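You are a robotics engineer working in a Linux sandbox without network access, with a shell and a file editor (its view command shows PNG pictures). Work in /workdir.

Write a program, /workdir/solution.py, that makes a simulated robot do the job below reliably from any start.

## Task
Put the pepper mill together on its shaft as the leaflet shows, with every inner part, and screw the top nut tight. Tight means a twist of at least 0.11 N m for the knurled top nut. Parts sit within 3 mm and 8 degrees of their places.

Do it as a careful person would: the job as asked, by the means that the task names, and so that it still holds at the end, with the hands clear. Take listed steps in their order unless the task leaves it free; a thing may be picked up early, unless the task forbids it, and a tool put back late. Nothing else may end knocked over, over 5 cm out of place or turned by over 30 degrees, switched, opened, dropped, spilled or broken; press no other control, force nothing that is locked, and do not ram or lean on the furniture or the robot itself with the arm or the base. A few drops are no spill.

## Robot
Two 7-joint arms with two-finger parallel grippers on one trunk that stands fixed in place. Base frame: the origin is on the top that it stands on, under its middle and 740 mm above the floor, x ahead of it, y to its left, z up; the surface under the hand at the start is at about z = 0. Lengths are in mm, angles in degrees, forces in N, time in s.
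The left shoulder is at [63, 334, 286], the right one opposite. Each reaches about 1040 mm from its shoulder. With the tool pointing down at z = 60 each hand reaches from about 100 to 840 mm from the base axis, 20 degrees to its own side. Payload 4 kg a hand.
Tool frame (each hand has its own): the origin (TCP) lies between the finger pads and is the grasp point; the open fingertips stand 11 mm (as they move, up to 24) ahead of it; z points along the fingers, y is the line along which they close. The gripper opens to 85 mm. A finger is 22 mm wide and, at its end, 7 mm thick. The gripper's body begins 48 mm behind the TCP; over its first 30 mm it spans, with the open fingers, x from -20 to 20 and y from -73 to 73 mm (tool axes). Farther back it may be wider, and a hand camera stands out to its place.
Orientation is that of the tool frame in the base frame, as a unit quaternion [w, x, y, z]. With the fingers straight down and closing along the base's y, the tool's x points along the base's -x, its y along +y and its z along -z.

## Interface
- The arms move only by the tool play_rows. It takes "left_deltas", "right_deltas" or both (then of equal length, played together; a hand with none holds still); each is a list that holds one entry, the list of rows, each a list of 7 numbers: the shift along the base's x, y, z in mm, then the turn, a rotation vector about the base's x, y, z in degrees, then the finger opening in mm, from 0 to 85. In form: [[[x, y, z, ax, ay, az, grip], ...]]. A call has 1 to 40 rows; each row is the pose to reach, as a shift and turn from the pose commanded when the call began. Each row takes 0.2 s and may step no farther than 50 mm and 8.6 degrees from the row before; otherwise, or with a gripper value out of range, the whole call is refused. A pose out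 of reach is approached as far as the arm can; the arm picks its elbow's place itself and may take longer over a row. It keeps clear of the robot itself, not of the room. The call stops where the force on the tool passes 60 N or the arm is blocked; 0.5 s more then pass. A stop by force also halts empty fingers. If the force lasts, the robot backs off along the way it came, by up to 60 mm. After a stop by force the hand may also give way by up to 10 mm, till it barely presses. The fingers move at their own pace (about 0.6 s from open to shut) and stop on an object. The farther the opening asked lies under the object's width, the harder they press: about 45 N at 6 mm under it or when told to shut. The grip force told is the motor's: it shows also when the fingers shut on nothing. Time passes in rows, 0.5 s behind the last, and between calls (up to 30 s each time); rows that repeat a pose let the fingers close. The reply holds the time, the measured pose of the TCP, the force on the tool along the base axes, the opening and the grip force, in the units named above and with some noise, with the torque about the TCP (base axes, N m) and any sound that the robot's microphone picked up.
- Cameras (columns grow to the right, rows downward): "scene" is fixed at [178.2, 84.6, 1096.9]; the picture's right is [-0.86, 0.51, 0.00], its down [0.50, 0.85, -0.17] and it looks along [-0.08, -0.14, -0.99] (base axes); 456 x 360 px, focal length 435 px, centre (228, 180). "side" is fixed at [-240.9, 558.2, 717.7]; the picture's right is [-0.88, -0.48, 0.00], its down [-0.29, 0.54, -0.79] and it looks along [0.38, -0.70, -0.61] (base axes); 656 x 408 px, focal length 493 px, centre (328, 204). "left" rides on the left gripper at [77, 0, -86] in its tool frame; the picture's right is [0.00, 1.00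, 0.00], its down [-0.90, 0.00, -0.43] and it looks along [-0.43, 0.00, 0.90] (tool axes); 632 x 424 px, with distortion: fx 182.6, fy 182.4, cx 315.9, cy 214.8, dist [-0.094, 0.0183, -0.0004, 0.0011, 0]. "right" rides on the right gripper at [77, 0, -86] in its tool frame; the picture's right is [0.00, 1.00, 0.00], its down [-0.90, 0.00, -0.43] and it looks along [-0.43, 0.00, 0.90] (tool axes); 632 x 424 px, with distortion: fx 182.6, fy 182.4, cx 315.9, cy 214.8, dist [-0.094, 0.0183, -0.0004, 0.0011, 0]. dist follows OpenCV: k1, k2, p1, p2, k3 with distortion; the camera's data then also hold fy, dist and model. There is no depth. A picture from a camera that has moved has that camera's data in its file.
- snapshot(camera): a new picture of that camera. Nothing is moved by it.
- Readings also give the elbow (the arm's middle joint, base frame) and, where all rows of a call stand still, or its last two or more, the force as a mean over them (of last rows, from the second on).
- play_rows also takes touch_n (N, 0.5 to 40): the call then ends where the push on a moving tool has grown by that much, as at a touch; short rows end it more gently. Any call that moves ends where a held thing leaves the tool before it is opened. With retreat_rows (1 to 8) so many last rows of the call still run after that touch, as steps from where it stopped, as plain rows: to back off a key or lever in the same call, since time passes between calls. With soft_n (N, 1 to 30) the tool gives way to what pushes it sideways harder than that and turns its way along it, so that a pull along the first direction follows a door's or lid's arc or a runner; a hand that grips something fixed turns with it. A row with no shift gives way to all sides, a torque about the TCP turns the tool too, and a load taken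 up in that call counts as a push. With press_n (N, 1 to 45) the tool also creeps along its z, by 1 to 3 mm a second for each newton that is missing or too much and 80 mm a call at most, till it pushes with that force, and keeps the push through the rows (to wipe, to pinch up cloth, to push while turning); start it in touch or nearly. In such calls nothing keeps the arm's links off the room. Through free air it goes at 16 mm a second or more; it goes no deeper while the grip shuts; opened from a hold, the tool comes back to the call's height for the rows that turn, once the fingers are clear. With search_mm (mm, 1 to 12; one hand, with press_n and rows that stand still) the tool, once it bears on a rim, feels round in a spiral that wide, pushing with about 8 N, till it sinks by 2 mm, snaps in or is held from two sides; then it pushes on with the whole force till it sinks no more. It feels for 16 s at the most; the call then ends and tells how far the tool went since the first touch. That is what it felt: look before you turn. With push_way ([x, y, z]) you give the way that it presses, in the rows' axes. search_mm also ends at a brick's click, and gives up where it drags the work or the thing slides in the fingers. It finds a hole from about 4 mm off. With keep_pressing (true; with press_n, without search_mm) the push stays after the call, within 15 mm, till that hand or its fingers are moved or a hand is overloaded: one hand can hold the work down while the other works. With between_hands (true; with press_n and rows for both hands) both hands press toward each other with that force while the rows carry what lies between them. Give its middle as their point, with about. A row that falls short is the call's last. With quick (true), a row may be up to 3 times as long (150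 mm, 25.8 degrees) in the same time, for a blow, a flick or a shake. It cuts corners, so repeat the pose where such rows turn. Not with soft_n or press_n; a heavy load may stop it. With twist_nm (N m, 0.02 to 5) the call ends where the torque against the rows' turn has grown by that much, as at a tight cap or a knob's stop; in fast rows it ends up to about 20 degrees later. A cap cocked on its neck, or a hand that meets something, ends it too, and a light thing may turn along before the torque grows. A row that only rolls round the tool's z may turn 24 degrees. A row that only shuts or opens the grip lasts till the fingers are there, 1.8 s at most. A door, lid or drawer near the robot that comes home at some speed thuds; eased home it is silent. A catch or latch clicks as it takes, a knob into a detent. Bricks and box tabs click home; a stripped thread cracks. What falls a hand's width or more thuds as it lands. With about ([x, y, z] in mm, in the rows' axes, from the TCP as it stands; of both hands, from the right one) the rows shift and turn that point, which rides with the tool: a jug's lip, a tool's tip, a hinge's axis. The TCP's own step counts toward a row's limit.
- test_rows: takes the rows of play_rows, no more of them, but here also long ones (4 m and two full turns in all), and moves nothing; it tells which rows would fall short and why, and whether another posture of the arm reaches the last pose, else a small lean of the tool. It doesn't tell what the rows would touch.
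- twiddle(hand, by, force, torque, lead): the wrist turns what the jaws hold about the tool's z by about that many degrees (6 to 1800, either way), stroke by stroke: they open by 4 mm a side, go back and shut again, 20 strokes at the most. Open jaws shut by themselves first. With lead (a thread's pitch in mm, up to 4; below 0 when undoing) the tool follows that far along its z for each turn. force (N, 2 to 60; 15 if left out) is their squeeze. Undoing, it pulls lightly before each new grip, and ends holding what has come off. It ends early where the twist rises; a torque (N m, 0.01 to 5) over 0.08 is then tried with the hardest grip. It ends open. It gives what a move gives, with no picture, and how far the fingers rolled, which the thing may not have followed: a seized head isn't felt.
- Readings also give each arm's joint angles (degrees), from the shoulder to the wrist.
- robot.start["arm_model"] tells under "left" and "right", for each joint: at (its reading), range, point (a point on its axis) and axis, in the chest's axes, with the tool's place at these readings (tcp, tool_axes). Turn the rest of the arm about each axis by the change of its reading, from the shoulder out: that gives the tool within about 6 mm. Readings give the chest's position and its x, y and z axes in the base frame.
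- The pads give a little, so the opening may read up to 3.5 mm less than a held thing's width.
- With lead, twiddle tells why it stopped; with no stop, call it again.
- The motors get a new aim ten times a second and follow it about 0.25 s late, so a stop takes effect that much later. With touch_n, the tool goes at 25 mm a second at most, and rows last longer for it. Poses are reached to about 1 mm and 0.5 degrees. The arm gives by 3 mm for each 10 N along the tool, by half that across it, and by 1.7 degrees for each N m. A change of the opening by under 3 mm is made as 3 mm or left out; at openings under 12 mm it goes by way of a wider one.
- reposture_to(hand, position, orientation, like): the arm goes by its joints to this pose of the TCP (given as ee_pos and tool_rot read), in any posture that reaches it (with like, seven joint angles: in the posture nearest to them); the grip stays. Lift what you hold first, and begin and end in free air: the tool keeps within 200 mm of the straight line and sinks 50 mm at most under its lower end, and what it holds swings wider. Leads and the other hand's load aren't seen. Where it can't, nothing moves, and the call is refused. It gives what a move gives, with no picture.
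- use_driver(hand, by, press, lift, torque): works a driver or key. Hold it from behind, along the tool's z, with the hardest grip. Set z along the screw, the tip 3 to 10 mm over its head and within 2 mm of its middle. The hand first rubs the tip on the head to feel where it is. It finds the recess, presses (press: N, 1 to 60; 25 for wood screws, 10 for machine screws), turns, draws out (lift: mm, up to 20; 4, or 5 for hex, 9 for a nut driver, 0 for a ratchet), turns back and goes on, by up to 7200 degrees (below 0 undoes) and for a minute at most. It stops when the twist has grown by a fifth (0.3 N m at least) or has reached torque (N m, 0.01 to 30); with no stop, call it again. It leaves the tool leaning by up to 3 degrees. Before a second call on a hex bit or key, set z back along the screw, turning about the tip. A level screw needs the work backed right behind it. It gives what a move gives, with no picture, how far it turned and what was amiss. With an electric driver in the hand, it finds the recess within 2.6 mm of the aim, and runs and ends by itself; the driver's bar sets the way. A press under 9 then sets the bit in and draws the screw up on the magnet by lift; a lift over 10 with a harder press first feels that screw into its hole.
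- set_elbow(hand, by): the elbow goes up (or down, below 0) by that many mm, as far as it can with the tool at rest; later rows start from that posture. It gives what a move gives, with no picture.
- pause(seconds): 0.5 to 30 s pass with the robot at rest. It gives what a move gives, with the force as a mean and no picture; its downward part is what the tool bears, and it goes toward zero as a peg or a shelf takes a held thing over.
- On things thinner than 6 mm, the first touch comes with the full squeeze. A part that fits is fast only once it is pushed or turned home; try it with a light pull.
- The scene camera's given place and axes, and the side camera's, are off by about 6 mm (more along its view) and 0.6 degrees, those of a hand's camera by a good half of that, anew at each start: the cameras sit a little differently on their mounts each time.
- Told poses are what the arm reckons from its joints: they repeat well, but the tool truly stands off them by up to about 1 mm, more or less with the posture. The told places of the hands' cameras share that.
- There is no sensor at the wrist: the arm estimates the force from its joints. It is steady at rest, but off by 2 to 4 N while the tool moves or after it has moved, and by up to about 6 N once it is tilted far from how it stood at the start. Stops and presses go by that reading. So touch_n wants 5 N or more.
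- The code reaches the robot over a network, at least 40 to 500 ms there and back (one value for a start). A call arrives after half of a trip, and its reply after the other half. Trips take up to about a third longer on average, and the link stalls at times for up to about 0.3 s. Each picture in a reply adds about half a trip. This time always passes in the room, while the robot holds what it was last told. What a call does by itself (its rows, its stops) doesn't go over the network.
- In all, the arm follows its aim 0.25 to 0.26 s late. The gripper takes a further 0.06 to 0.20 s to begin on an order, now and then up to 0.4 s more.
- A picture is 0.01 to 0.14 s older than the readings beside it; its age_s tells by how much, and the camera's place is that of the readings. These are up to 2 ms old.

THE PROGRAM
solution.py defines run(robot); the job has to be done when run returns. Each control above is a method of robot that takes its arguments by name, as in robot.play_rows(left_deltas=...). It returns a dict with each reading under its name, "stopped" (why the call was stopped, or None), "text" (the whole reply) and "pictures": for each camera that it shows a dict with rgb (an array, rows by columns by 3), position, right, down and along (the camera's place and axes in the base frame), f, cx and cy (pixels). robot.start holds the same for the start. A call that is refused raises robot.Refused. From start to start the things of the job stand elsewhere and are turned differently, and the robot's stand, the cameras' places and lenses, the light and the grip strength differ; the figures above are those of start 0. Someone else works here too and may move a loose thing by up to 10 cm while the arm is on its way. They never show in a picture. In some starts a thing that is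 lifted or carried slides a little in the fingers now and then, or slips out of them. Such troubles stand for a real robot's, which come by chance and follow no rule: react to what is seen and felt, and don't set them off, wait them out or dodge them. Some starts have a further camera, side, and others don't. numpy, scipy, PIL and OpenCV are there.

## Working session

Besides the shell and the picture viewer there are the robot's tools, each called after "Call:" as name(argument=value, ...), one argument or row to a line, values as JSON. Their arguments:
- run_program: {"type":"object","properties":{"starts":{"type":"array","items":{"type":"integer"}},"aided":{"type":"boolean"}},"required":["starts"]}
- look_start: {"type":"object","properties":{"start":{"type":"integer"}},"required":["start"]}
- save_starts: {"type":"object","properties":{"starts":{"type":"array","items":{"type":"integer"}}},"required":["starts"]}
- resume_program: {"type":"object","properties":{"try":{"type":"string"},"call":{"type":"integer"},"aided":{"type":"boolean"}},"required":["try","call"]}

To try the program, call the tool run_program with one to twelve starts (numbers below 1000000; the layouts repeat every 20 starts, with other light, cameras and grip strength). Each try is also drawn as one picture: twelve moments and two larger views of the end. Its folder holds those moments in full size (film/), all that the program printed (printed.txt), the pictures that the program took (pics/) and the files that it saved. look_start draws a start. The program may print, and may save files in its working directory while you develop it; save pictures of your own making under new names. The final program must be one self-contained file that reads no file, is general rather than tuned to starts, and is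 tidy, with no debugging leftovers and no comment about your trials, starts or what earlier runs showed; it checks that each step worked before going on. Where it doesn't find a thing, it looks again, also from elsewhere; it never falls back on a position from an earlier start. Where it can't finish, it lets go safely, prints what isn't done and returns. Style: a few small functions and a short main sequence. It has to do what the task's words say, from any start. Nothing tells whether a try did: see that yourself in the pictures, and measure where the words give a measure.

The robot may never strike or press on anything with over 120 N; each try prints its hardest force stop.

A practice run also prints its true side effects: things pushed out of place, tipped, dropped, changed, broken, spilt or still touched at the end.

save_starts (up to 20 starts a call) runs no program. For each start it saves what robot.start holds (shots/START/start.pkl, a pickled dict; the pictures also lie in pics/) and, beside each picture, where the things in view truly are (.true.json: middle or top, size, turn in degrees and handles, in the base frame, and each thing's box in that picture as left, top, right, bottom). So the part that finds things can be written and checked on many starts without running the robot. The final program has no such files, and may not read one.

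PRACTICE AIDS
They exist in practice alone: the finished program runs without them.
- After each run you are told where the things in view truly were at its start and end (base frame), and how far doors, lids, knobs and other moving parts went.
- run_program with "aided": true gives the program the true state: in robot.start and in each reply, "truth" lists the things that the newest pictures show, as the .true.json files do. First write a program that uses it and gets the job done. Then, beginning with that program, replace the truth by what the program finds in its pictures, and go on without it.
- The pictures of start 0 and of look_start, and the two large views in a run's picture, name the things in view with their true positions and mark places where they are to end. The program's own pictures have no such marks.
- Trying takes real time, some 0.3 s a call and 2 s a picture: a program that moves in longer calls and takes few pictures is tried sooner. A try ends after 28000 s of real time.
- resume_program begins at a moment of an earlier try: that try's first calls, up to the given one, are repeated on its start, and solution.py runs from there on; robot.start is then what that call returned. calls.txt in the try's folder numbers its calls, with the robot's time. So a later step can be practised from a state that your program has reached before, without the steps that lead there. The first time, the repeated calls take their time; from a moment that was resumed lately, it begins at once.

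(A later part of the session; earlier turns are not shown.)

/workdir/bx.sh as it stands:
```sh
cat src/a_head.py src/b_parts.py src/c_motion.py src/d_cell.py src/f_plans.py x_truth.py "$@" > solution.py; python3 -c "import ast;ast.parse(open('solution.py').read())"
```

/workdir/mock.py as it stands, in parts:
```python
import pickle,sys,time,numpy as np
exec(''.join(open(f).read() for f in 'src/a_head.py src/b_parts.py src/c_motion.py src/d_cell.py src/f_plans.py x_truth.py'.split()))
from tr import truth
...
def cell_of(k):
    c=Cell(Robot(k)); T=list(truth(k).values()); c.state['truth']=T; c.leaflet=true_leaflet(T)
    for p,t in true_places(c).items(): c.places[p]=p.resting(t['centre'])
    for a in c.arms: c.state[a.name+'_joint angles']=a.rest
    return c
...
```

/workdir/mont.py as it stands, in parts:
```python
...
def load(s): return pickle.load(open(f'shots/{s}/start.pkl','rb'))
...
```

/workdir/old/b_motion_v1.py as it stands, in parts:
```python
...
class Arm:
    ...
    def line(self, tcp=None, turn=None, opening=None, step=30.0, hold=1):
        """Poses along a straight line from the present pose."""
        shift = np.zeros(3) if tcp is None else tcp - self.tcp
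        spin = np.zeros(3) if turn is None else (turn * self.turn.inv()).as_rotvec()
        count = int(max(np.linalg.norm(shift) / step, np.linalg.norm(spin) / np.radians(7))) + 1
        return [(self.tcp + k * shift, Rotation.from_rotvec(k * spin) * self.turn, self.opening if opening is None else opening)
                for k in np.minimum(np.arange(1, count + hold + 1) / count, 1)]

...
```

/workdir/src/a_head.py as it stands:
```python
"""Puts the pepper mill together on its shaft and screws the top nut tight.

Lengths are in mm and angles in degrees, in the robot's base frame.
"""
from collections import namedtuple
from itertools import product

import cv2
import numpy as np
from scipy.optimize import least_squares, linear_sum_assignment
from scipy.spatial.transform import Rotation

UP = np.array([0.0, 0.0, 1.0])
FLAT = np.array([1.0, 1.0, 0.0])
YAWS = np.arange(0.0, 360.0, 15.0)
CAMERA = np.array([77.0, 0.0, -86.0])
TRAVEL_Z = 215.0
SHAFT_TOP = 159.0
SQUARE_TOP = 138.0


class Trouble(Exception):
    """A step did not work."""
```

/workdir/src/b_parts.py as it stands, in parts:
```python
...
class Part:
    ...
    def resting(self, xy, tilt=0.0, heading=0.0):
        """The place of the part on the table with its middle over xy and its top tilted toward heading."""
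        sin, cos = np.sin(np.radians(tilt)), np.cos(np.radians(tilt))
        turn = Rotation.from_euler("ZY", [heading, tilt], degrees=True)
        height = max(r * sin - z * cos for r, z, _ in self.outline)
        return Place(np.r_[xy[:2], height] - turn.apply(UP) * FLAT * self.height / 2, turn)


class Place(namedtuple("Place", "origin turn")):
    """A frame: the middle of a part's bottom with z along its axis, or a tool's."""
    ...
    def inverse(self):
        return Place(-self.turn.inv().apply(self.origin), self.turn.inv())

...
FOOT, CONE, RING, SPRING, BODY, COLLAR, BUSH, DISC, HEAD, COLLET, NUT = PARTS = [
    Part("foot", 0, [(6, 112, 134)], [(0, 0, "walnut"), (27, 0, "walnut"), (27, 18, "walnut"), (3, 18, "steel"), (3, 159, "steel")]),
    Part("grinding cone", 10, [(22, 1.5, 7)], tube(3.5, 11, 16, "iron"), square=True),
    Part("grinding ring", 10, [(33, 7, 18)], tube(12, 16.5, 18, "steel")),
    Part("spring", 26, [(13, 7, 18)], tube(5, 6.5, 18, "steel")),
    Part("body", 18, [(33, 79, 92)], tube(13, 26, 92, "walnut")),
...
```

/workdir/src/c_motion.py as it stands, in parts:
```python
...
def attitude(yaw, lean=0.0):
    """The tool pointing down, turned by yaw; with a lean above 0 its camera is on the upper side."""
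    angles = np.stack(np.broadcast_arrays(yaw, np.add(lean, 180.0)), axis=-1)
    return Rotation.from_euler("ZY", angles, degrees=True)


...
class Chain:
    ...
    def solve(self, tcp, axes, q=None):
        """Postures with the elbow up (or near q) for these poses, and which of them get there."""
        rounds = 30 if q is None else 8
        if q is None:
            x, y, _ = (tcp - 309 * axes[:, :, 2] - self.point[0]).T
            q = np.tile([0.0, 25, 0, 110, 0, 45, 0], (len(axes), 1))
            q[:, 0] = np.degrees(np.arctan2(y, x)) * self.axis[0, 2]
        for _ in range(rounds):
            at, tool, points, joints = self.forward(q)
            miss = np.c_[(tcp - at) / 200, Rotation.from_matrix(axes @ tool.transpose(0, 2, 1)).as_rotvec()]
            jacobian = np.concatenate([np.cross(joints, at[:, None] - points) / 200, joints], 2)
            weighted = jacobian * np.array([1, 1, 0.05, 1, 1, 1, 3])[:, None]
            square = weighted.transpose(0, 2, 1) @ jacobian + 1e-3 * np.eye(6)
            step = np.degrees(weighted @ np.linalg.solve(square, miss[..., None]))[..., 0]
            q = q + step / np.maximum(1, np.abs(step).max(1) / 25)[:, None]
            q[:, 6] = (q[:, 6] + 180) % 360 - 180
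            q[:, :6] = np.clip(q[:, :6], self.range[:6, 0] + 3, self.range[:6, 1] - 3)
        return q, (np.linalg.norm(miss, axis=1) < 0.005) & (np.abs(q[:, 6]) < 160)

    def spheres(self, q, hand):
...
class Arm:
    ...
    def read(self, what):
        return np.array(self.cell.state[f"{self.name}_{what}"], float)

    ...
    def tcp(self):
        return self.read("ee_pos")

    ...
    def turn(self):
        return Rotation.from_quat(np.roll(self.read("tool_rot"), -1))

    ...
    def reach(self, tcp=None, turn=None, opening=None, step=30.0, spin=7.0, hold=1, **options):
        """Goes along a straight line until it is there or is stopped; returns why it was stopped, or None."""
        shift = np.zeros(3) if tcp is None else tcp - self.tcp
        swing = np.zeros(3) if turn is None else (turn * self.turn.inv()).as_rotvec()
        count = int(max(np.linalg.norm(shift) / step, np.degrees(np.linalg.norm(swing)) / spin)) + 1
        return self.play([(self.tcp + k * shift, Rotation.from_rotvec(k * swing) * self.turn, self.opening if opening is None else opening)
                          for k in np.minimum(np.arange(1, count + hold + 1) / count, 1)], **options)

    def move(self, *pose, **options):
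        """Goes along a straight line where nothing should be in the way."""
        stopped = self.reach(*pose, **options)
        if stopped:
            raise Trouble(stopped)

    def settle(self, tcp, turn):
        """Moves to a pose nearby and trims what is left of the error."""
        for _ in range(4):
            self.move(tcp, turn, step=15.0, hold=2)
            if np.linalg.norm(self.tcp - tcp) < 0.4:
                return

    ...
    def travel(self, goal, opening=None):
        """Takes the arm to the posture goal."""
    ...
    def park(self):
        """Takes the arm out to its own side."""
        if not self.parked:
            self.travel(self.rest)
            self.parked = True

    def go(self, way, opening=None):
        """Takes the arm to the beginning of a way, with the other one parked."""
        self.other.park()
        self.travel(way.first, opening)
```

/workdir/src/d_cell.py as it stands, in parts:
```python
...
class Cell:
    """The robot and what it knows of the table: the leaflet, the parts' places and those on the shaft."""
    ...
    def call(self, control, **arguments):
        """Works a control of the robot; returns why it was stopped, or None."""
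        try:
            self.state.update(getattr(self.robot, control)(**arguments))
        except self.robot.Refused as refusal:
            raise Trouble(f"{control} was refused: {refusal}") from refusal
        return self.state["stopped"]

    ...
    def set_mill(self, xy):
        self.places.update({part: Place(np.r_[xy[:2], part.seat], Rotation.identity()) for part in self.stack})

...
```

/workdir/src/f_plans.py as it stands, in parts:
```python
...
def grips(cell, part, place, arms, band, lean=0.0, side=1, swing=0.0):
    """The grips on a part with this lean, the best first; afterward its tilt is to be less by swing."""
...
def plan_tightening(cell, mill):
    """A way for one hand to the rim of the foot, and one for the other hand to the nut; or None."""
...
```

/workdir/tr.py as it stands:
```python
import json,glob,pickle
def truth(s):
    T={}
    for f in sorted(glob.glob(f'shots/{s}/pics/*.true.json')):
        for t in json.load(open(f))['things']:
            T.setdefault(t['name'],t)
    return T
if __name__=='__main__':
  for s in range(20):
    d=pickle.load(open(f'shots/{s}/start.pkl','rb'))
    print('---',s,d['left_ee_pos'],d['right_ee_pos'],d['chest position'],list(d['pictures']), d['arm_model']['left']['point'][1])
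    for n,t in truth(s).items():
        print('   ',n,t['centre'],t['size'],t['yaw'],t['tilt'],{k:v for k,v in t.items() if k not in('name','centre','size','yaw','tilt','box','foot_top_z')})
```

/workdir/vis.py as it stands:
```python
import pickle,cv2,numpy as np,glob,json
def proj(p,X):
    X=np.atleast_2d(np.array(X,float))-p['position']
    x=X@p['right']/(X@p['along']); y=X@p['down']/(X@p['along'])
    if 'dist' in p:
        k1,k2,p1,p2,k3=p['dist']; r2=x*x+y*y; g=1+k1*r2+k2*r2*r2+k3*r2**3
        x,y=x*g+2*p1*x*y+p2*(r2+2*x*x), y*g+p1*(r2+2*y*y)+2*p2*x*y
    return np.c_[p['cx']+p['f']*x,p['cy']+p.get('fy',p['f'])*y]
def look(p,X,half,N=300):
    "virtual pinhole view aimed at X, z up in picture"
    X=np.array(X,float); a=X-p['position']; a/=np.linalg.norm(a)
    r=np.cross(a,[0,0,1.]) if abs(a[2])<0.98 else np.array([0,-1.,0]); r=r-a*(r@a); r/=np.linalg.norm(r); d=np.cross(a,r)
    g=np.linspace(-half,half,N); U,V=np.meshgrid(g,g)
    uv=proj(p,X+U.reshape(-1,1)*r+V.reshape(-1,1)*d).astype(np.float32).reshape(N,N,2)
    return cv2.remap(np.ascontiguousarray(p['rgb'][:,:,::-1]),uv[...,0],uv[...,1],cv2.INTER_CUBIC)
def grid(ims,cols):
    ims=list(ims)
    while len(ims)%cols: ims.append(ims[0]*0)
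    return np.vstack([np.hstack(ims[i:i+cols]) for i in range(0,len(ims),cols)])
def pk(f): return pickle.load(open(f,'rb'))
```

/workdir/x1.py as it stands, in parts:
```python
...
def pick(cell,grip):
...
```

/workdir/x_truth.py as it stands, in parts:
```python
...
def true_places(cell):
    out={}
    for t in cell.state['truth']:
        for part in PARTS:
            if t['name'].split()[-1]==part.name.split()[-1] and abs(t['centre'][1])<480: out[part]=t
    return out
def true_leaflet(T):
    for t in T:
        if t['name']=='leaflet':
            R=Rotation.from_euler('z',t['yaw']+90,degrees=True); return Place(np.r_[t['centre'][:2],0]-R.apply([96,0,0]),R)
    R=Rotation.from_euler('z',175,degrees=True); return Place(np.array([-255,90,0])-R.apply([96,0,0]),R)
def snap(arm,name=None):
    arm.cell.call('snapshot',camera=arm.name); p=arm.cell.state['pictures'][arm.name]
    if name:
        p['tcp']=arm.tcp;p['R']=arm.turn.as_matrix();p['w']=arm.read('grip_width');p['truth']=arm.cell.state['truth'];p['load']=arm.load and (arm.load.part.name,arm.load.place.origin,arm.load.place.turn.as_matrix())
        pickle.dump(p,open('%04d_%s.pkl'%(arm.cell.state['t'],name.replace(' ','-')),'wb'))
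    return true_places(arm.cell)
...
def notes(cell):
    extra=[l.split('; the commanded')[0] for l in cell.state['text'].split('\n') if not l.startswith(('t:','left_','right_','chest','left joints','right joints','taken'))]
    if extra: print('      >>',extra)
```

```bash
cd /workdir && python3 - <<'E'
s=open('src/c_motion.py').read()
s=s.replace('''        rounds = 30 if q is None else 8
        if q is None:''','''        fresh = q is None
        if fresh:''')
s=s.replace("        for _ in range(rounds):\n","        for _ in range(30 if fresh else 8):\n")
s=s.replace('''            q[:, 6] = (q[:, 6] + 180) % 360 - 180
''','''            q[:, 6] = (q[:, 6] + 180) % 360 - 180
            flip = fresh & (np.abs(q[:, 4]) > 50) & (np.abs(q[:, 4]) + np.abs(q[:, 6]) > 190)
            q[flip, 4:] = q[flip, 4:] * [1, -1, 1] - np.sign(q[flip, 4:]) * [180, 0, 180]
''')
open('src/c_motion.py','w').write(s)
E
cat > t.py <<'E'
exec(open('mock.py').read().split("if __name__")[0])
for k in range(20):
    c=cell_of(k); c.stack=list(PARTS); c.set_mill(c.mill); r=plan_tightening(c,c.mill)
    print(k,c.mill,r and (r[0].arm.name,round(r[0].score),r[0].last.round(),round(r[1].score)))
for k in (11,15):
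  c=cell_of(k); c.stack=list(PARTS); print(c.leaflet.origin)
  for x in range(330,100,-30):
    row=''
    for y in range(270,-271,-30):
        c.set_mill([x,y]); r=plan_tightening(c,c.mill); row+=r[0].arm.name[0] if r else '.'
    print(x,row)
E
python3 t.py
```

```text
0 [ 243. -260.    0.] ('left', 9, array([ 67.,  64.,  -4., 124.,   4., -72.,   5.]), 9)
1 [ 136. -156.    0.] ('left', 9, array([ 44.,  64.,  -4., 126.,  69., -64.,  12.]), 11)
2 [104. 219.   0.] None
3 [ 308. -213.    0.] ('left', 11, array([ 46.,  66., -13., 127.,  16., -71.,  16.]), 8)
4 [ 254. -193.    0.] ('left', 9, array([ 47.,  65.,  -4., 129.,  36., -73.,  13.]), 10)
5 [220. 263.   0.] ('right', 9, array([ 74.,  64.,  -0., 125.,   0., -74.,   0.]), 10)
6 [278.  43.   0.] ('left', 9, array([ -1.,  66.,  -3., 131.,  95., -58.,  18.]), 10)
7 [206. 136.   0.] ('right', 9, array([ 38.,  66.,  -4., 131.,  58., -69.,  18.]), 10)
8 [ 192. -182.    0.] ('left', 9, array([ 45.,  65.,  -4., 128.,  52., -68.,  13.]), 10)
9 [104.  -8.   0.] None
10 [216. 270.   0.] ('right', 9, array([ 76.,  64.,   1., 124.,  -0., -72.,  -1.]), 10)
11 [147. -20.   0.] ('right', 11, array([ 12.,  70.,  -3., 140.,  89., -57.,  33.]), 12)
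12 [132. 139.   0.] ('right', 9, array([ 43.,  65.,  -3., 128.,  69., -65.,  15.]), 12)
13 [323. -95.   0.] ('left', 9, array([ 25.,  66.,  -4., 130.,  57., -69.,  17.]), 10)
14 [  95. -160.    0.] ('left', 9, array([ 47.,  64.,  -4., 117.,  85., -61.,   1.]), 10)
15 [211.  62.   0.] ('right', 9, array([ 23.,  64.,  -3., 125.,  90., -61.,  10.]), 12)
16 [163.   3.   0.] ('left', 9, array([ 20.,  64.,  -3., 125., 110., -58.,   8.]), 8)
17 [ 199. -306.    0.] None
18 [265.  93.   0.] ('left', 12, array([-11.,  66.,  -3., 133., 104., -55.,  20.]), 10)
19 [246.  61.   0.] ('right', 9, array([ 21.,  66.,  -3., 132.,  73., -65.,  21.]), 10)
[312.1  27.    0. ]
330 ...................
300 ..................l
270 .................ll
240 rrr...lrrrrrrllllll
210 .rrrrrl..rrrrlllll.
180 ..rrrrrrrrrr..lll..
150 ...rrrrrrrrlllll...
120 ....rrr...r.lll....
[384.5 131.    0. ]
330 rrrr.rrlrrrrrllllll
300 rrrrrrrrrrrrrllllll
270 rrrrrrllllrrrllllll
240 rrrrrrrrrrlllllllll
210 .rrrrrrrrrrrllllll.
180 ..rrrrrrllrllllll..
150 ...rrrrrrrrlllll...
120 ....rrrrl.rllll....
```

```bash
cd /workdir && cat > x2.py <<'E'
def run(robot):
    cell=Cell(robot)
    for a in cell.arms: a.parked=True
    cell.leaflet=true_leaflet([dict(name='leaflet',centre=[480,141],yaw=-84)]); cell.stack=PARTS; cell.set_mill([211,65])
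    def st(tag):
        T=snap(arm)
        print(tag,'t',cell.state['t'],'tcp',arm.tcp,'F',arm.read('wrist_force'),'j7',arm.read('joint angles')[6],'w',arm.read('grip_width'),
          *([T[FOOT]['centre'][:2],T[FOOT]['yaw'],T[FOOT]['tilt'],'nut',T[NUT]['yaw'],T[NUT]['foot_top_z'][0]] if NUT in T and FOOT in T else []))
    h,w=plan_tightening(cell,cell.mill); aid,arm=h.arm,w.arm
    aid.go(h,74); print(aid.read('joint angles'),h.first,cell.state['t'])
    for p in h.path[1:4]: aid.move(p,h.turn)
    snap(aid,'holder'); aid.move(h.path[-1],h.turn,step=5,touch_n=10); aid.move(opening=46,hold=4); aid.parked=True
    print('holder',aid.read('grip_width'),aid.read('grip_force'),aid.read('wrist_force'),aid.read('joint angles'),h.last)
    arm.go(w,33); cell.set_mill(snap(arm,'turner')[FOOT]['centre']); arm.settle(cell.mill+[0,0,182.5],w.turn); st('at nut')
    for tq in (0.2,0.2,0.2,0.2):
        cell.call('twiddle',hand=arm.name,by=1800,force=15,lead=1,torque=tq); notes(cell); print(cell.state['left_ft_torque'],cell.state['right_ft_torque']); st(tq)
E
sh bx.sh x2.py; tail -2 runs/015_start15/calls.txt; wc -l runs/015_start15/calls.txt
```

```text
393 721.0 s play_rows
394 726.5 s reposture_to
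394 runs/015_start15/calls.txt
```

Call:
resume_program(
  try="015_start15",
  call=394,
  aided=true,
)

```text
start 15: the program ran to its end; ended at 913 s after 24 calls; force stops 0; side effects: mill foot is still touched; mill body is still touched; picture: runs/016_start15/film.png
truly, at the start (base frame, mm): pepper mill foot middle [211.0, 62.0, 80.0], turned -105.0 degrees; grinding cone middle [272.0, -1.0, 8.0], turned 10.0 degrees; grinding ring middle [310.0, -244.0, 9.0], turned -118.0 degrees; mill spring middle [292.0, -36.0, 9.0], turned -7.0 degrees; mill body middle [140.0, -93.0, 46.0], turned -92.0 degrees; maple collar middle [29.0, 101.0, 5.0], turned -178.0 degrees; guide bush middle [204.0, -118.0, 9.0], turned 81.0 degrees; drive disc middle [75.0, 42.0, 5.0], turned 12.0 degrees; mill head middle [175.0, 302.0, 20.0], turned -44.0 degrees; brass collet middle [-14.0, -161.0, 4.0], turned 65.0 degrees; knurled top nut middle [162.0, -224.0, 9.0], turned 23.0 degrees; leaflet middle [480.0, 141.0, 133.0], turned -84.0 degrees
truly, at the end (base frame, mm): pepper mill foot middle [211.0, 65.0, 80.0], turned -135.0 degrees; mill body middle [211.0, 65.0, 64.0], turned -119.0 degrees; maple collar middle [211.0, 66.0, 99.0], turned 81.0 degrees; mill head middle [212.0, 65.0, 124.0], turned -3.0 degrees; brass collet middle [212.0, 65.0, 148.0], turned -61.0 degrees; knurled top nut middle [211.0, 65.0, 161.0], turned 146.0 degrees; leaflet middle [480.0, 141.0, 133.0], turned -84.0 degrees
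[ 12.8  32.1  -3.9 126.  113.9 -69.2 -23.5] [ 13.5  32.1  -2.8 126.3 113.5 -69.7 -22.9] 746.8
holder 54.0 33.9 [4.5 1.3 3.7] [ 18.3  65.1  -9.9 124.5  91.6 -54.4   9.7] [ 23.7  64.4  -3.3 124.8  89.9 -60.7  10.1]
at nut t 770.5 tcp [210.8  65.3 182. ] F [ 0.8 -0.7 -0.8] j7 -114.9 w 33.5 [211.0, 65.0] -135.0 0 nut -62.0 156.0
      >> ['fingers rolled: 1030.0', 'strokes: 6']
[0.09, -0.17, -0.05] [-0.49, -0.16, 0.61]
0.2 t 835.1 tcp [211.7  65.4 179.2] F [-0.2  0.  -0.8] j7 159.0 w 31.7 [211.0, 65.0] -135.0 0 nut -12.0 153.0
      >> ['fingers rolled: 526.0', 'strokes: 5', 'stopped: the twist at the wrist rose to the torque asked for']
[0.23, 0.03, -0.15] [-0.44, -0.01, 0.88]
0.2 t 887.9 tcp [210.9  65.8 178.2] F [ 0.5  0.3 -0.5] j7 105.3 w 31.7 [211.0, 65.0] -135.0 0 nut 156.0 152.0
      >> ['fingers rolled: 2.0', 'strokes: 2', 'stopped: the twist at the wrist rose to the torque asked for']
[0.18, -0.14, -0.13] [-0.36, 0.0, 0.73]
0.2 t 900.0 tcp [210.8  66.  178.1] F [ 0.5  0.3 -0.1] j7 109.9 w 31.7 [211.0, 65.0] -135.0 0 nut 149.0 152.0
      >> ['fingers rolled: 2.0', 'strokes: 2', 'stopped: the twist at the wrist rose to the torque asked for']
[0.25, -0.2, -0.08] [-0.44, 0.07, 0.75]
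0.2 t 912.0 tcp [211.   65.9 178. ] F [-1.2 -0.3 -0.6] j7 112.4 w 31.7 [211.0, 65.0] -135.0 0 nut 146.0 152.0
```

```bash
cd /workdir
cat > x2.py <<'E'
def run(robot):
    cell=Cell(robot); arm=cell.arms[0]
    def st(tag):
        T=snap(arm)
        print(tag,'t',cell.state['t'],'tcp',arm.tcp,'j7',arm.read('joint angles')[6],
          *([T[FOOT]['centre'][:2],T[FOOT]['yaw'],T[FOOT]['tilt'],'nut',T[NUT]['yaw'],T[NUT]['foot_top_z'][0]] if NUT in T and FOOT in T else []))
    for tq in (0.25,0.25,0.3,0.3,0.4,0.4,0.6,1.0,2.0):
        cell.call('twiddle',hand=arm.name,by=120,force=15,lead=1,torque=tq); notes(cell); st(tq)
E
sh bx.sh x2.py; tail -1 runs/016_start15/calls.txt
```

```text
418 912.4 s snapshot
```

Call:
resume_program(
  try="016_start15",
  call=418,
  aided=true,
)

```text
start 15: the program ran to its end; ended at 1047 s after 18 calls; force stops 0; side effects: mill foot is still touched; mill body is still touched; picture: runs/017_start15/film.png
truly, at the start (base frame, mm): pepper mill foot middle [211.0, 62.0, 80.0], turned -105.0 degrees; grinding cone middle [272.0, -1.0, 8.0], turned 10.0 degrees; grinding ring middle [310.0, -244.0, 9.0], turned -118.0 degrees; mill spring middle [292.0, -36.0, 9.0], turned -7.0 degrees; mill body middle [140.0, -93.0, 46.0], turned -92.0 degrees; maple collar middle [29.0, 101.0, 5.0], turned -178.0 degrees; guide bush middle [204.0, -118.0, 9.0], turned 81.0 degrees; drive disc middle [75.0, 42.0, 5.0], turned 12.0 degrees; mill head middle [175.0, 302.0, 20.0], turned -44.0 degrees; brass collet middle [-14.0, -161.0, 4.0], turned 65.0 degrees; knurled top nut middle [162.0, -224.0, 9.0], turned 23.0 degrees; leaflet middle [480.0, 141.0, 133.0], turned -84.0 degrees
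truly, at the end (base frame, mm): pepper mill foot middle [211.0, 65.0, 80.0], turned -134.0 degrees; mill body middle [211.0, 65.0, 64.0], turned -120.0 degrees; maple collar middle [212.0, 65.0, 99.0], turned 80.0 degrees; mill head middle [212.0, 65.0, 124.0], turned -5.0 degrees; brass collet middle [212.0, 65.0, 148.0], turned -65.0 degrees; knurled top nut middle [212.0, 65.0, 161.0], turned 129.0 degrees; leaflet middle [480.0, 141.0, 133.0], turned -84.0 degrees
      >> ['fingers rolled: 2.0', 'strokes: 2', 'stopped: the twist at the wrist rose to the torque asked for']
0.25 t 923.9 tcp [212.1  66.1 178.5] j7 113.8 [211.0, 65.0] -134.0 0 nut 143.0 152.0
      >> ['fingers rolled: 2.0', 'strokes: 2', 'stopped: the twist at the wrist rose to the torque asked for']
0.25 t 935.4 tcp [211.8  66.2 178.6] j7 117.1 [211.0, 65.0] -134.0 0 nut 140.0 152.0
      >> ['fingers rolled: 1.0', 'strokes: 2', 'stopped: the twist at the wrist rose to the torque asked for']
0.3 t 947.5 tcp [211.5  66.4 178.5] j7 121.6 [211.0, 65.0] -134.0 0 nut 137.0 152.0
      >> ['fingers rolled: 21.0', 'strokes: 2', 'stopped: the twist at the wrist rose to the torque asked for']
0.3 t 961.0 tcp [211.5  66.5 178.6] j7 144.3 [211.0, 65.0] -134.0 0 nut 136.0 152.0
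      >> ['fingers rolled: 120.0', 'strokes: 2']
0.4 t 978.7 tcp [211.8  66.3 179. ] j7 143.9 [211.0, 65.0] -134.0 0 nut 133.0 152.0
      >> ['fingers rolled: 120.0', 'strokes: 2']
0.4 t 996.8 tcp [212.2  65.  178.9] j7 143.4 [211.0, 65.0] -134.0 0 nut 132.0 152.0
      >> ['fingers rolled: 120.0', 'strokes: 2']
0.6 t 1013.7 tcp [213.1  64.  178.5] j7 143.0 [212.0, 65.0] -134.0 0 nut 131.0 152.0
      >> ['fingers rolled: 120.0', 'strokes: 2']
1.0 t 1030.0 tcp [212.8  63.7 180.6] j7 142.8 [212.0, 65.0] -134.0 0 nut 130.0 152.0
      >> ['fingers rolled: 120.0', 'strokes: 2']
2.0 t 1046.3 tcp [212.8  65.  180.2] j7 142.5 [211.0, 65.0] -134.0 0 nut 129.0 152.0
```

```bash
cd /workdir
cat > t.py <<'E'
from vis import *
from tr import truth
T={n.split()[-1]:t for n,t in truth(1).items()}
ims=[]
for n in 'foot cone body collar bush disc head collet nut'.split():
    for k in 'ab':
        p=pk(f'runs/003_start1/{n}_{k}.pkl'); t=T[n]; c=list(t['centre'])
        if n=='foot': c[2]=12
        ims.append(look(p,c,max(t['size'][:2 if n=='foot' else 3])*.62+4,250)); print(n,k,(p['position']-c).round())
cv2.imwrite('v/a.png',grid(ims,6))
E
python3 t.py; ls runs/012_start7 runs/012_start19 | tr '\n' ' '
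```

```text
foot a [-47.  -0. 264.]
foot b [  1.  -1. 214.]
cone a [-46.  -2. 207.]
cone b [-44.  -3. 205.]
body a [-46.  -2. 162.]
body b [-46.  -2. 162.]
collar a [-47.  -1. 122.]
collar b [-47.  -1. 122.]
bush a [-46.  -0. 272.]
bush b [-46.  -0. 272.]
disc a [-46.  -0. 121.]
disc b [  2.   1. 108.]
head a [-46.  -0. 137.]
head b [-46.   0. 137.]
collet a [-45.  -0. 121.]
collet b [  2.  -1. 108.]
nut a [-47.  -1. 125.]
nut b [  0.  -0. 102.]
runs/012_start19: 0028_hi_grinding-cone.pkl 0032_lo_grinding-cone.pkl 0041_grip_grinding-cone.pkl 0045_lift_grinding-cone.pkl 0059_put_grinding-cone.pkl 0062_hi_grinding-cone.pkl 0066_lo_grinding-cone.pkl 0075_grip_grinding-cone.pkl 0079_lift_grinding-cone.pkl 0083_over_grinding-cone.pkl 0097_down_grinding-cone.pkl 0101_up_grinding-cone.pkl 0116_hi_grinding-ring.pkl 0120_lo_grinding-ring.pkl 0129_grip_grinding-ring.pkl 0134_lost_grinding-ring.pkl 0137_hi_grinding-ring.pkl 0140_lo_grinding-ring.pkl 0150_grip_grinding-ring.pkl 0153_lift_grinding-ring.pkl 0158_over_grinding-ring.pkl 0170_down_grinding-ring.pkl 0174_up_grinding-ring.pkl 0177_hi_spring.pkl 0180_lo_spring.pkl 0186_lost_spring.pkl 0189_hi_spring.pkl 0193_lo_spring.pkl 0202_grip_spring.pkl 0206_lift_spring.pkl 0210_lost_spring.pkl calls.txt film film.png pics printed.txt solution.py  runs/012_start7: 0021_hi_grinding-cone.pkl 0024_lo_grinding-cone.pkl 0034_grip_grinding-cone.pkl 0038_lift_grinding-cone.pkl 0043_over_grinding-cone.pkl 0079_down_grinding-cone.pkl 0083_up_grinding-cone.pkl 0089_hi_grinding-ring.pkl 0092_lo_grinding-ring.pkl 0102_grip_grinding-ring.pkl 0106_lift_grinding-ring.pkl 0120_put_grinding-ring.pkl 0123_hi_grinding-ring.pkl 0127_lo_grinding-ring.pkl 0137_grip_grinding-ring.pkl 0140_lift_grinding-ring.pkl 0144_over_grinding-ring.pkl 0157_down_grinding-ring.pkl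 0161_up_grinding-ring.pkl 0163_hi_spring.pkl 0167_lo_spring.pkl 0174_grip_spring.pkl 0178_lift_spring.pkl 0182_over_spring.pkl 0194_down_spring.pkl 0198_up_spring.pkl 0202_hi_body.pkl 0205_lo_body.pkl 0215_grip_body.pkl 0218_lift_body.pkl 0222_over_body.pkl 0236_down_body.pkl 0243_up_body.pkl 0246_hi_collar.pkl 0250_lo_collar.pkl 0256_grip_collar.pkl 0260_lift_collar.pkl 0265_over_collar.pkl 0347_down_collar.pkl 0353_up_collar.pkl 0361_hi_guide-bush.pkl 0364_lo_guide-bush.pkl 0370_grip_guide-bush.pkl 0374_lift_guide-bush.pkl 0379_over_guide-bush.pkl 0435_down_guide-bush.pkl 0441_up_guide-bush.pkl 0463_hi_drive-disc.pkl 0467_lo_drive-disc.pkl 0473_grip_drive-disc.pkl 0476_lift_drive-disc.pkl 0483_over_drive-disc.pkl 0494_down_drive-disc.pkl 0501_up_drive-disc.pkl 0505_hi_head.pkl 0509_lo_head.pkl 0519_grip_head.pkl 0522_lift_head.pkl 0526_over_head.pkl 0537_down_head.pkl 0543_up_head.pkl 0550_hi_collet.pkl 0553_lo_collet.pkl 0562_grip_collet.pkl 0565_lift_collet.pkl 0580_put_collet.pkl 0582_hi_collet.pkl 0586_lo_collet.pkl 0596_grip_collet.pkl 0599_lift_collet.pkl 0603_lost_collet.pkl calls.txt film film.png pics printed.txt solution.py 
```

View /workdir/v/a.png

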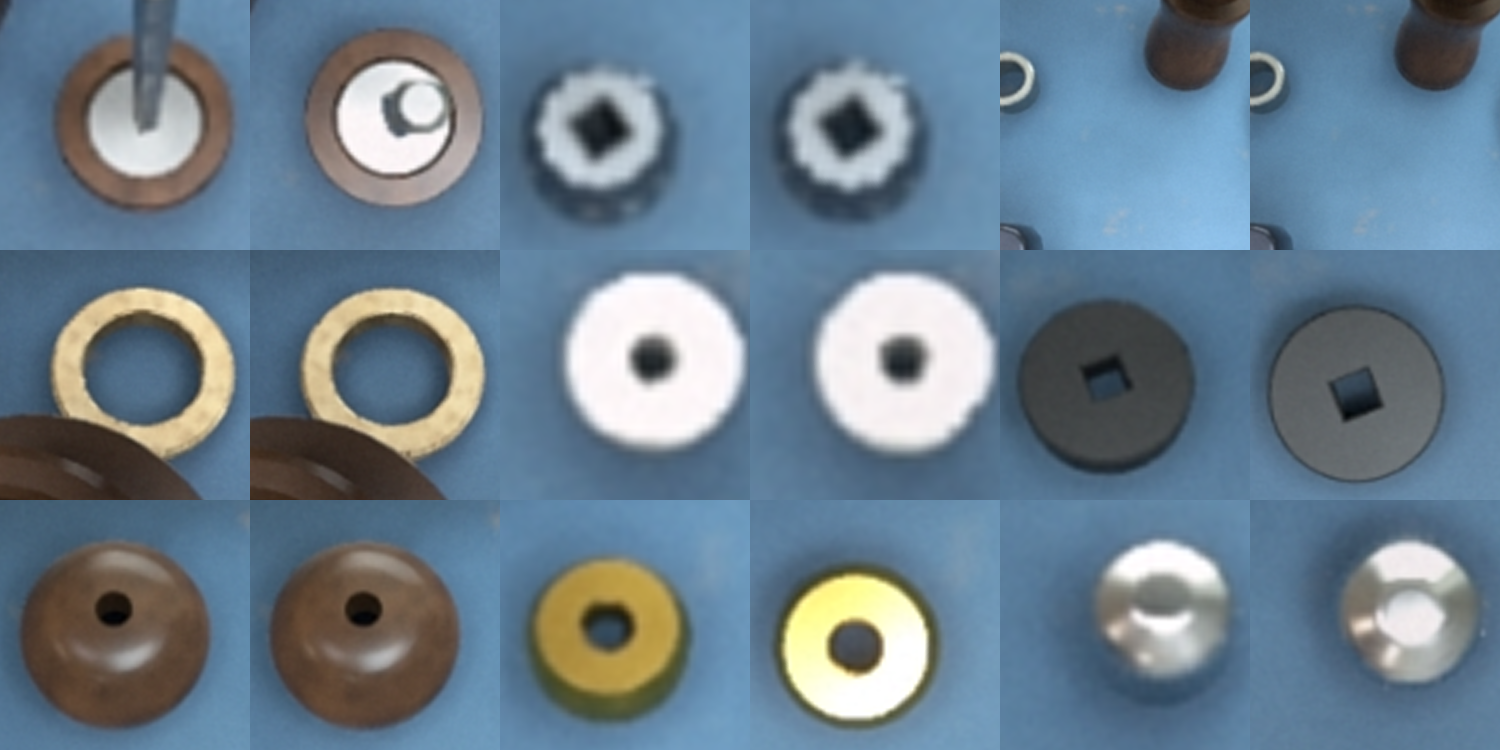

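```bash
cd /workdir && python3 - <<'E'
s=open('x1.py').read()
open('x3.py','w').write(s[:s.index('POKES=')]+'''
def run(robot):
    cell=Cell(robot); cell.leaflet=true_leaflet(robot.start['truth'])
    for p,t in true_places(cell).items(): cell.places[p]=p.resting(t['centre'])
    for a in cell.arms: a.move(np.array([min(a.tcp[0],380),a.tcp[1],max(a.tcp[2],340)]))
    for a in sorted(cell.arms,key=lambda a:-a.side*a.tcp[1]): a.park()
    for part in PARTS[::-1] if robot.start['left_ee_pos'][1]>130 else PARTS:
      for attempt in range(2):
        try:
            G=sorted([g for lean in (0,15,30,45) for g in grips(cell,part,cell.places[part],cell.arms,part.bands[0],lean)],key=lambda g:g.way.score)
            g=G[0]; place=cell.places[part]; A=pick(cell,g); B=A.other; C=np.array([330,0,290.]); mid=(9 if part is FOOT else part.height/2)
            def pose(tilt):
                R=Rotation.from_euler('ZY',[90*A.side,tilt],degrees=True); T=Place(C-R.apply(mid*UP),R)@A.load.place.inverse(); return T
            T=pose(0); q,ok=A.chain.solve(T.origin[None],T.turn.as_matrix()[None]); A.travel(q[0])
            R=attitude(90*B.side,80); d=max(55,1.1*part.height if part is not FOOT else 70); P=C+[0,d*B.side,0]-R.apply(CAMERA)
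            q,ok=B.chain.solve((P+[0,60*B.side,0])[None],R.as_matrix()[None]); B.travel(q[0]); B.move(P,R,hold=2)
            for tilt in (0,30,55) if part is not FOOT else (0,-25,25):
                T=pose(tilt); A.move(T.origin,T.turn,hold=2); B.load=None; snap(B,f'view{tilt}_{part.name}')
                pickle.dump((T@A.load.place,),open(f'pose{tilt}_{part.name.replace(" ","-")}.pk','wb')) if 0 else None
            T=pose(0); A.move(T.origin,T.turn); B.move(P+[0,70*B.side,0],R); B.park()
            A.travel(g.way.first); A.move(g.way.path[2],g.way.turn); A.reach(g.way.path[-1]-[0,0,2],g.way.turn,step=4,touch_n=6); A.load=None; A.move(opening=g.width+16,hold=3)
            A.move(g.way.path[2],g.way.turn); A.move(g.way.path[0],g.way.turn); cell.places[part]=place; break
        except Trouble as e:
            print('TROUBLE',part.name,e)
            for a in cell.arms:
                if not a.parked: a.load=None; a.move(np.r_[a.tcp[:2],max(a.tcp[2],TRAVEL_Z)],opening=85,hold=5); snap(a,'lost_'+part.name)
            if 'moved' not in str(e): break
''')
E
sh bx.sh x3.py
```

```text
(no output)
```

Call:
run_program(
  starts=[15,12],
  aided=true,
)

```text
start 15: the program ran to its end; ended at 964 s after 399 calls; force stops 0; side effects: none; picture: runs/018_start15/film.png
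truly, at the start (base frame, mm): pepper mill foot middle [211.0, 62.0, 80.0], turned -105.0 degrees; grinding cone middle [272.0, -1.0, 8.0], turned 10.0 degrees; grinding ring middle [310.0, -244.0, 9.0], turned -118.0 degrees; mill spring middle [292.0, -36.0, 9.0], turned -7.0 degrees; mill body middle [140.0, -93.0, 46.0], turned -92.0 degrees; maple collar middle [29.0, 101.0, 5.0], turned -178.0 degrees; guide bush middle [204.0, -118.0, 9.0], turned 81.0 degrees; drive disc middle [75.0, 42.0, 5.0], turned 12.0 degrees; mill head middle [175.0, 302.0, 20.0], turned -44.0 degrees; brass collet middle [-14.0, -161.0, 4.0], turned 65.0 degrees; knurled top nut middle [162.0, -224.0, 9.0], turned 23.0 degrees; leaflet middle [480.0, 141.0, 133.0], turned -84.0 degrees
truly, at the end (base frame, mm): pepper mill foot middle [211.0, 65.0, 80.0], turned -75.0 degrees; grinding cone middle [272.0, 0.0, 8.0], turned 11.0 degrees; grinding ring middle [310.0, -244.0, 9.0], turned -118.0 degrees; mill spring middle [293.0, -36.0, 9.0], turned -6.0 degrees; mill body middle [140.0, -93.0, 46.0], turned -92.0 degrees; maple collar middle [92.0, 137.0, 5.0], turned -177.0 degrees; guide bush middle [204.0, -118.0, 9.0], turned 81.0 degrees; drive disc middle [75.0, 43.0, 5.0], turned 12.0 degrees; mill head middle [175.0, 302.0, 20.0], turned -43.0 degrees; brass collet middle [-13.0, -161.0, 4.0], turned 66.0 degrees; knurled top nut middle [162.0, -224.0, 9.0], turned 24.0 degrees; leaflet middle [480.0, 141.0, 133.0], turned -84.0 degrees; walnut spindle middle [260.0, 655.0, 57.0], turned 90.0 degrees; walnut spindle middle [260.0, 605.0, 57.0], turned 90.0 degrees; walnut spindle middle [260.0, 705.0, 57.0], turned 90.0 degrees; walnut spindle middle [260.0, 555.0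, 57.0], turned 90.0 degrees
   pick top nut left lean 0 width 20.9 34.5 t 44.2
       top nut [162.0, -225.0, 197.0] yaw 23.0 tilt 0 z [188.0, 206.0]
   pick collet left lean 30 width 22.0 27.7 t 125.0
       collet [19.0, -153.0, 191.0] yaw 66.0 tilt 0 z [187.0, 195.0]
   pick head right lean 0 width 52.9 34.8 t 222.6
       head [175.0, 303.0, 205.0] yaw -44.0 tilt 0 z [185.0, 226.0]
   pick drive disc right lean 30 width 29.9 34.4 t 309.6
       drive disc [105.0, 59.0, 192.0] yaw 11.0 tilt 1 z [187.0, 197.0]
   pick guide bush right lean 0 width 32.4 34.2 t 397.3
       guide bush [204.0, -118.0, 189.0] yaw 81.0 tilt 0 z [180.0, 198.0]
MOVED collar [ 29. 101.   0.] [92.0, 137.0, 5.0] 471.8
TROUBLE collar moved
   pick collar right lean 0 width 51.5 34.4 t 496.6
       collar [92.0, 137.0, 198.0] yaw -178.0 tilt 0 z [192.0, 203.0]
   pick body right lean 0 width 33.5 34.0 t 586.0
       body [140.0, -93.0, 170.0] yaw -91.0 tilt 1 z [123.0, 216.0]
   pick spring right lean 0 width 13.7 23.7 t 666.3
       spring [292.0, -36.0, 193.0] yaw -7.0 tilt 0 z [184.0, 202.0]
   pick grinding ring right lean 0 width 33.5 34.2 t 745.6
       grinding ring [311.0, -245.0, 194.0] yaw -118.0 tilt 0 z [184.0, 203.0]
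   pick grinding cone right lean 0 width 21.6 34.1 t 828.0
       grinding cone [272.0, 0.0, 198.0] yaw 10.0 tilt 0 z [190.0, 206.0]
   pick foot right lean 0 width 6.1 33.6 t 905.8
       foot [211.0, 64.0, 204.0] yaw -73.0 tilt 0 z [124.0, 284.0]

start 12: the program crashed; ended at 398 s after 181 calls; force stops 0; side effects: none; picture: runs/018_start12/film.png
truly, at the start (base frame, mm): pepper mill foot middle [132.0, 139.0, 80.0], turned -31.0 degrees; grinding cone middle [124.0, 215.0, 8.0], turned -98.0 degrees; grinding ring middle [229.0, 150.0, 9.0], turned 170.0 degrees; mill spring middle [324.0, 33.0, 9.0], turned 138.0 degrees; mill body middle [185.0, -278.0, 46.0], turned -82.0 degrees; maple collar middle [274.0, 258.0, 5.0], turned -88.0 degrees; guide bush middle [157.0, -190.0, 9.0], turned 175.0 degrees; drive disc middle [218.0, 47.0, 5.0], turned 17.0 degrees; mill head middle [220.0, -87.0, 20.0], turned 178.0 degrees; brass collet middle [210.0, -8.0, 4.0], turned 39.0 degrees; knurled top nut middle [119.0, 46.0, 9.0], turned 58.0 degrees; leaflet middle [484.0, -28.0, 133.0], turned -93.0 degrees
truly, at the end (base frame, mm): pepper mill foot middle [133.0, 138.0, 80.0], turned -60.0 degrees; grinding cone middle [124.0, 215.0, 8.0], turned -95.0 degrees; grinding ring middle [229.0, 150.0, 9.0], turned 171.0 degrees; mill spring middle [324.0, 32.0, 9.0], turned 138.0 degrees; mill body middle [332.0, -2.0, 46.0], turned -87.0 degrees; maple collar middle [274.0, 258.0, 5.0], turned -88.0 degrees; guide bush middle [157.0, -190.0, 9.0], turned 175.0 degrees; drive disc middle [218.0, 47.0, 5.0], turned 17.0 degrees; mill head middle [220.0, -87.0, 20.0], turned 178.0 degrees; brass collet middle [210.0, -8.0,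 4.0], turned 39.0 degrees; knurled top nut middle [119.0, 46.0, 9.0], turned 58.0 degrees; leaflet middle [484.0, -28.0, 133.0], turned -93.0 degrees; padauk handle middle [210.0, -690.0, 40.0], turned 90.0 degrees; boxwood handle middle [210.0, -780.0, 40.0], turned 90.0 degrees; blackwood handle middle [300.0, -690.0, 40.0], turned 90.0 degrees
   pick foot right lean 0 width 6.0 32.7 t 42.2
       foot [131.0, 139.0, 205.0] yaw -60.0 tilt 0 z [126.0, 285.0]
   pick grinding cone right lean 0 width 21.6 32.8 t 115.7
       grinding cone [124.0, 215.0, 199.0] yaw -98.0 tilt 1 z [190.0, 207.0]
   pick grinding ring right lean 0 width 33.6 27.2 t 193.2
       grinding ring [229.0, 150.0, 194.0] yaw 170.0 tilt 1 z [185.0, 203.0]
   pick spring right lean 0 width 13.6 23.4 t 265.6
       spring [324.0, 32.0, 193.0] yaw 138.0 tilt 0 z [184.0, 202.0]
   pick body left lean 0 width 34.0 33.2 t 347.8
       body [185.0, -278.0, 171.0] yaw -83.0 tilt 0 z [124.0, 217.0]
TROUBLE body reposture_to was refused: it found no way there; nothing moved
Traceback (most recent call last):
  File "solution.py", line 567, in run
    G=sorted([g for lean in (0,15,30,45) for g in grips(cell,part,cell.places[part],cell.arms,part.bands[0],lean)],key=lambda g:g.way.score)
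                                                                  ~~~~~~~~~~~^^^^^^
KeyError: <<run_path>.Part object at 0x7f60d2019350>
```

```bash
cd /workdir
cat > t.py <<'E'
from vis import *
import sys
names=sys.argv[1:]; ims=[]
for n in names:
    for f in sorted(glob.glob(f'runs/018_start15/*_view*[_-]{n}.pkl')):
        p=pk(f); t=[t for t in p['truth'] if t['name'].endswith(' '+n)][0]; half={'foot':32,'body':52,'collar':30,'head':30,'cone':15,'ring':20,'spring':12,'bush':20,'disc':18,'collet':14,'nut':14}[n]
        C=[330,0,290]; im=look(p,C,half,400); print(n,half,t['centre'],t['tilt'],(p['position']-C).round())
        for k in range(-half//5*5+5,half,5):
            u=int(round((k+half)/2/half*399)); cv2.line(im,(u,0),(u,8 if k else 16),(0,0,255)); cv2.line(im,(0,u),(8 if k else 16,u),(0,0,255))
        ims.append(im)
cv2.imwrite('v/a.png',np.hstack([np.vstack(ims[i:i+3]) for i in range(0,len(ims),3)]))
E
python3 t.py cone ring spring nut
```

```text
cone 15 [329.0, 1.0, 290.0] 0 [-1. 55. -1.]
cone 15 [329.0, 0.0, 291.0] 30 [-1. 55. -1.]
cone 15 [330.0, 1.0, 290.0] 55 [-1. 54. -1.]
ring 20 [330.0, -1.0, 290.0] 0 [-1. 54.  1.]
ring 20 [329.0, 1.0, 289.0] 30 [-1. 54.  1.]
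ring 20 [329.0, 0.0, 289.0] 55 [-1. 54.  1.]
spring 12 [329.0, 0.0, 290.0] 0 [-0. 54. -0.]
spring 12 [329.0, 0.0, 290.0] 30 [-0. 54. -0.]
spring 12 [330.0, -1.0, 290.0] 54 [-0. 54. -0.]
nut 14 [331.0, -1.0, 289.0] 0 [  0. -55.  -1.]
nut 14 [331.0, -1.0, 290.0] 30 [  0. -55.  -1.]
nut 14 [330.0, -1.0, 290.0] 55 [  0. -55.  -1.]
```

View /workdir/v/a.png

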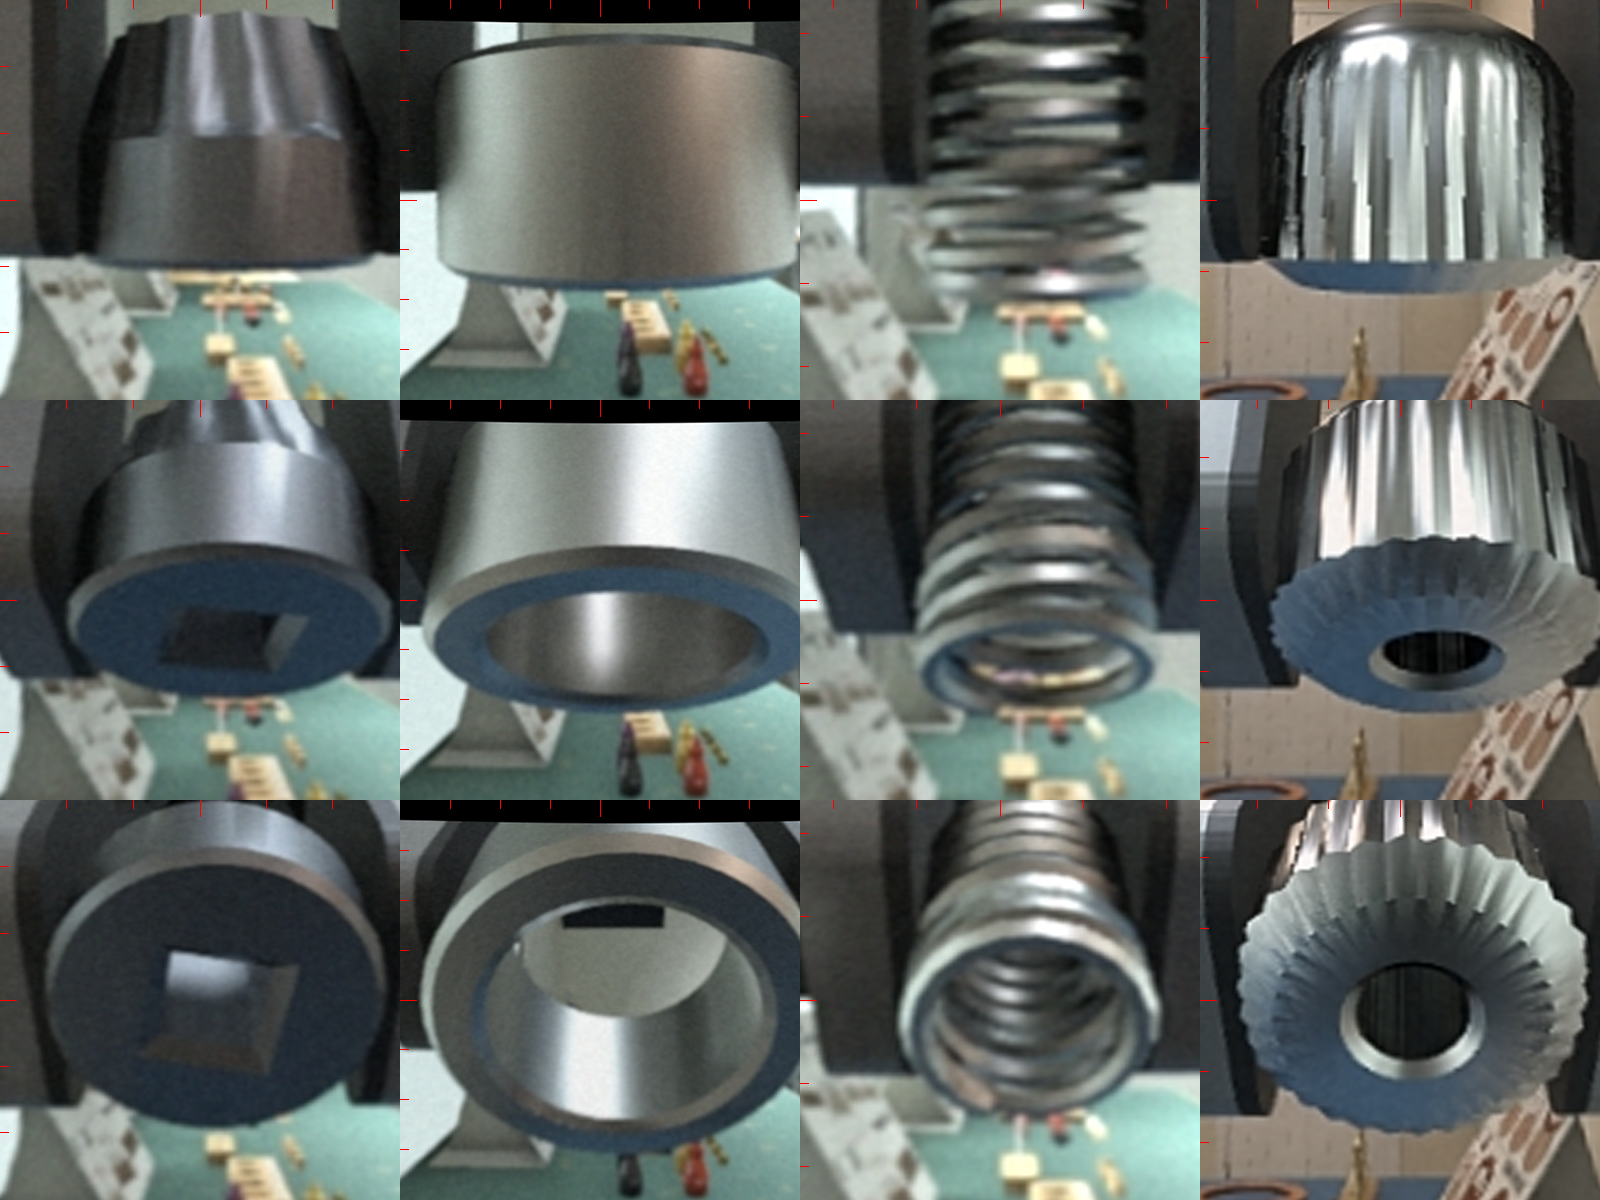

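```bash
cd /workdir && python3 t.py bush disc collet collar >/dev/null && python3 -c "
import cv2;a=cv2.imread('v/a.png');cv2.imwrite('v/b.png',cv2.resize(a,None,fx=.75,fy=.75,interpolation=cv2.INTER_AREA))" && python3 t.py head body foot | cut -c1-70 && python3 -c "
import cv2;a=cv2.imread('v/a.png');cv2.imwrite('v/c.png',a)"
```

```text
head 30 [330.0, 0.0, 290.0] 0 [-0. 54. -0.]
head 30 [330.0, 0.0, 290.0] 30 [-0. 54. -0.]
head 30 [329.0, 0.0, 290.0] 55 [-0. 54. -0.]
body 52 [330.0, -1.0, 289.0] 0 [  0. 100.  -0.]
body 52 [329.0, 0.0, 289.0] 30 [  0. 100.  -0.]
body 52 [330.0, 1.0, 289.0] 55 [  0. 100.  -0.]
foot 32 [330.0, 2.0, 361.0] 0 [ 1. 69.  0.]
foot 32 [330.0, 24.0, 354.0] 19 [ 1. 69.  0.]
foot 32 [330.0, -30.0, 355.0] 25 [ 1. 69.  0.]
```

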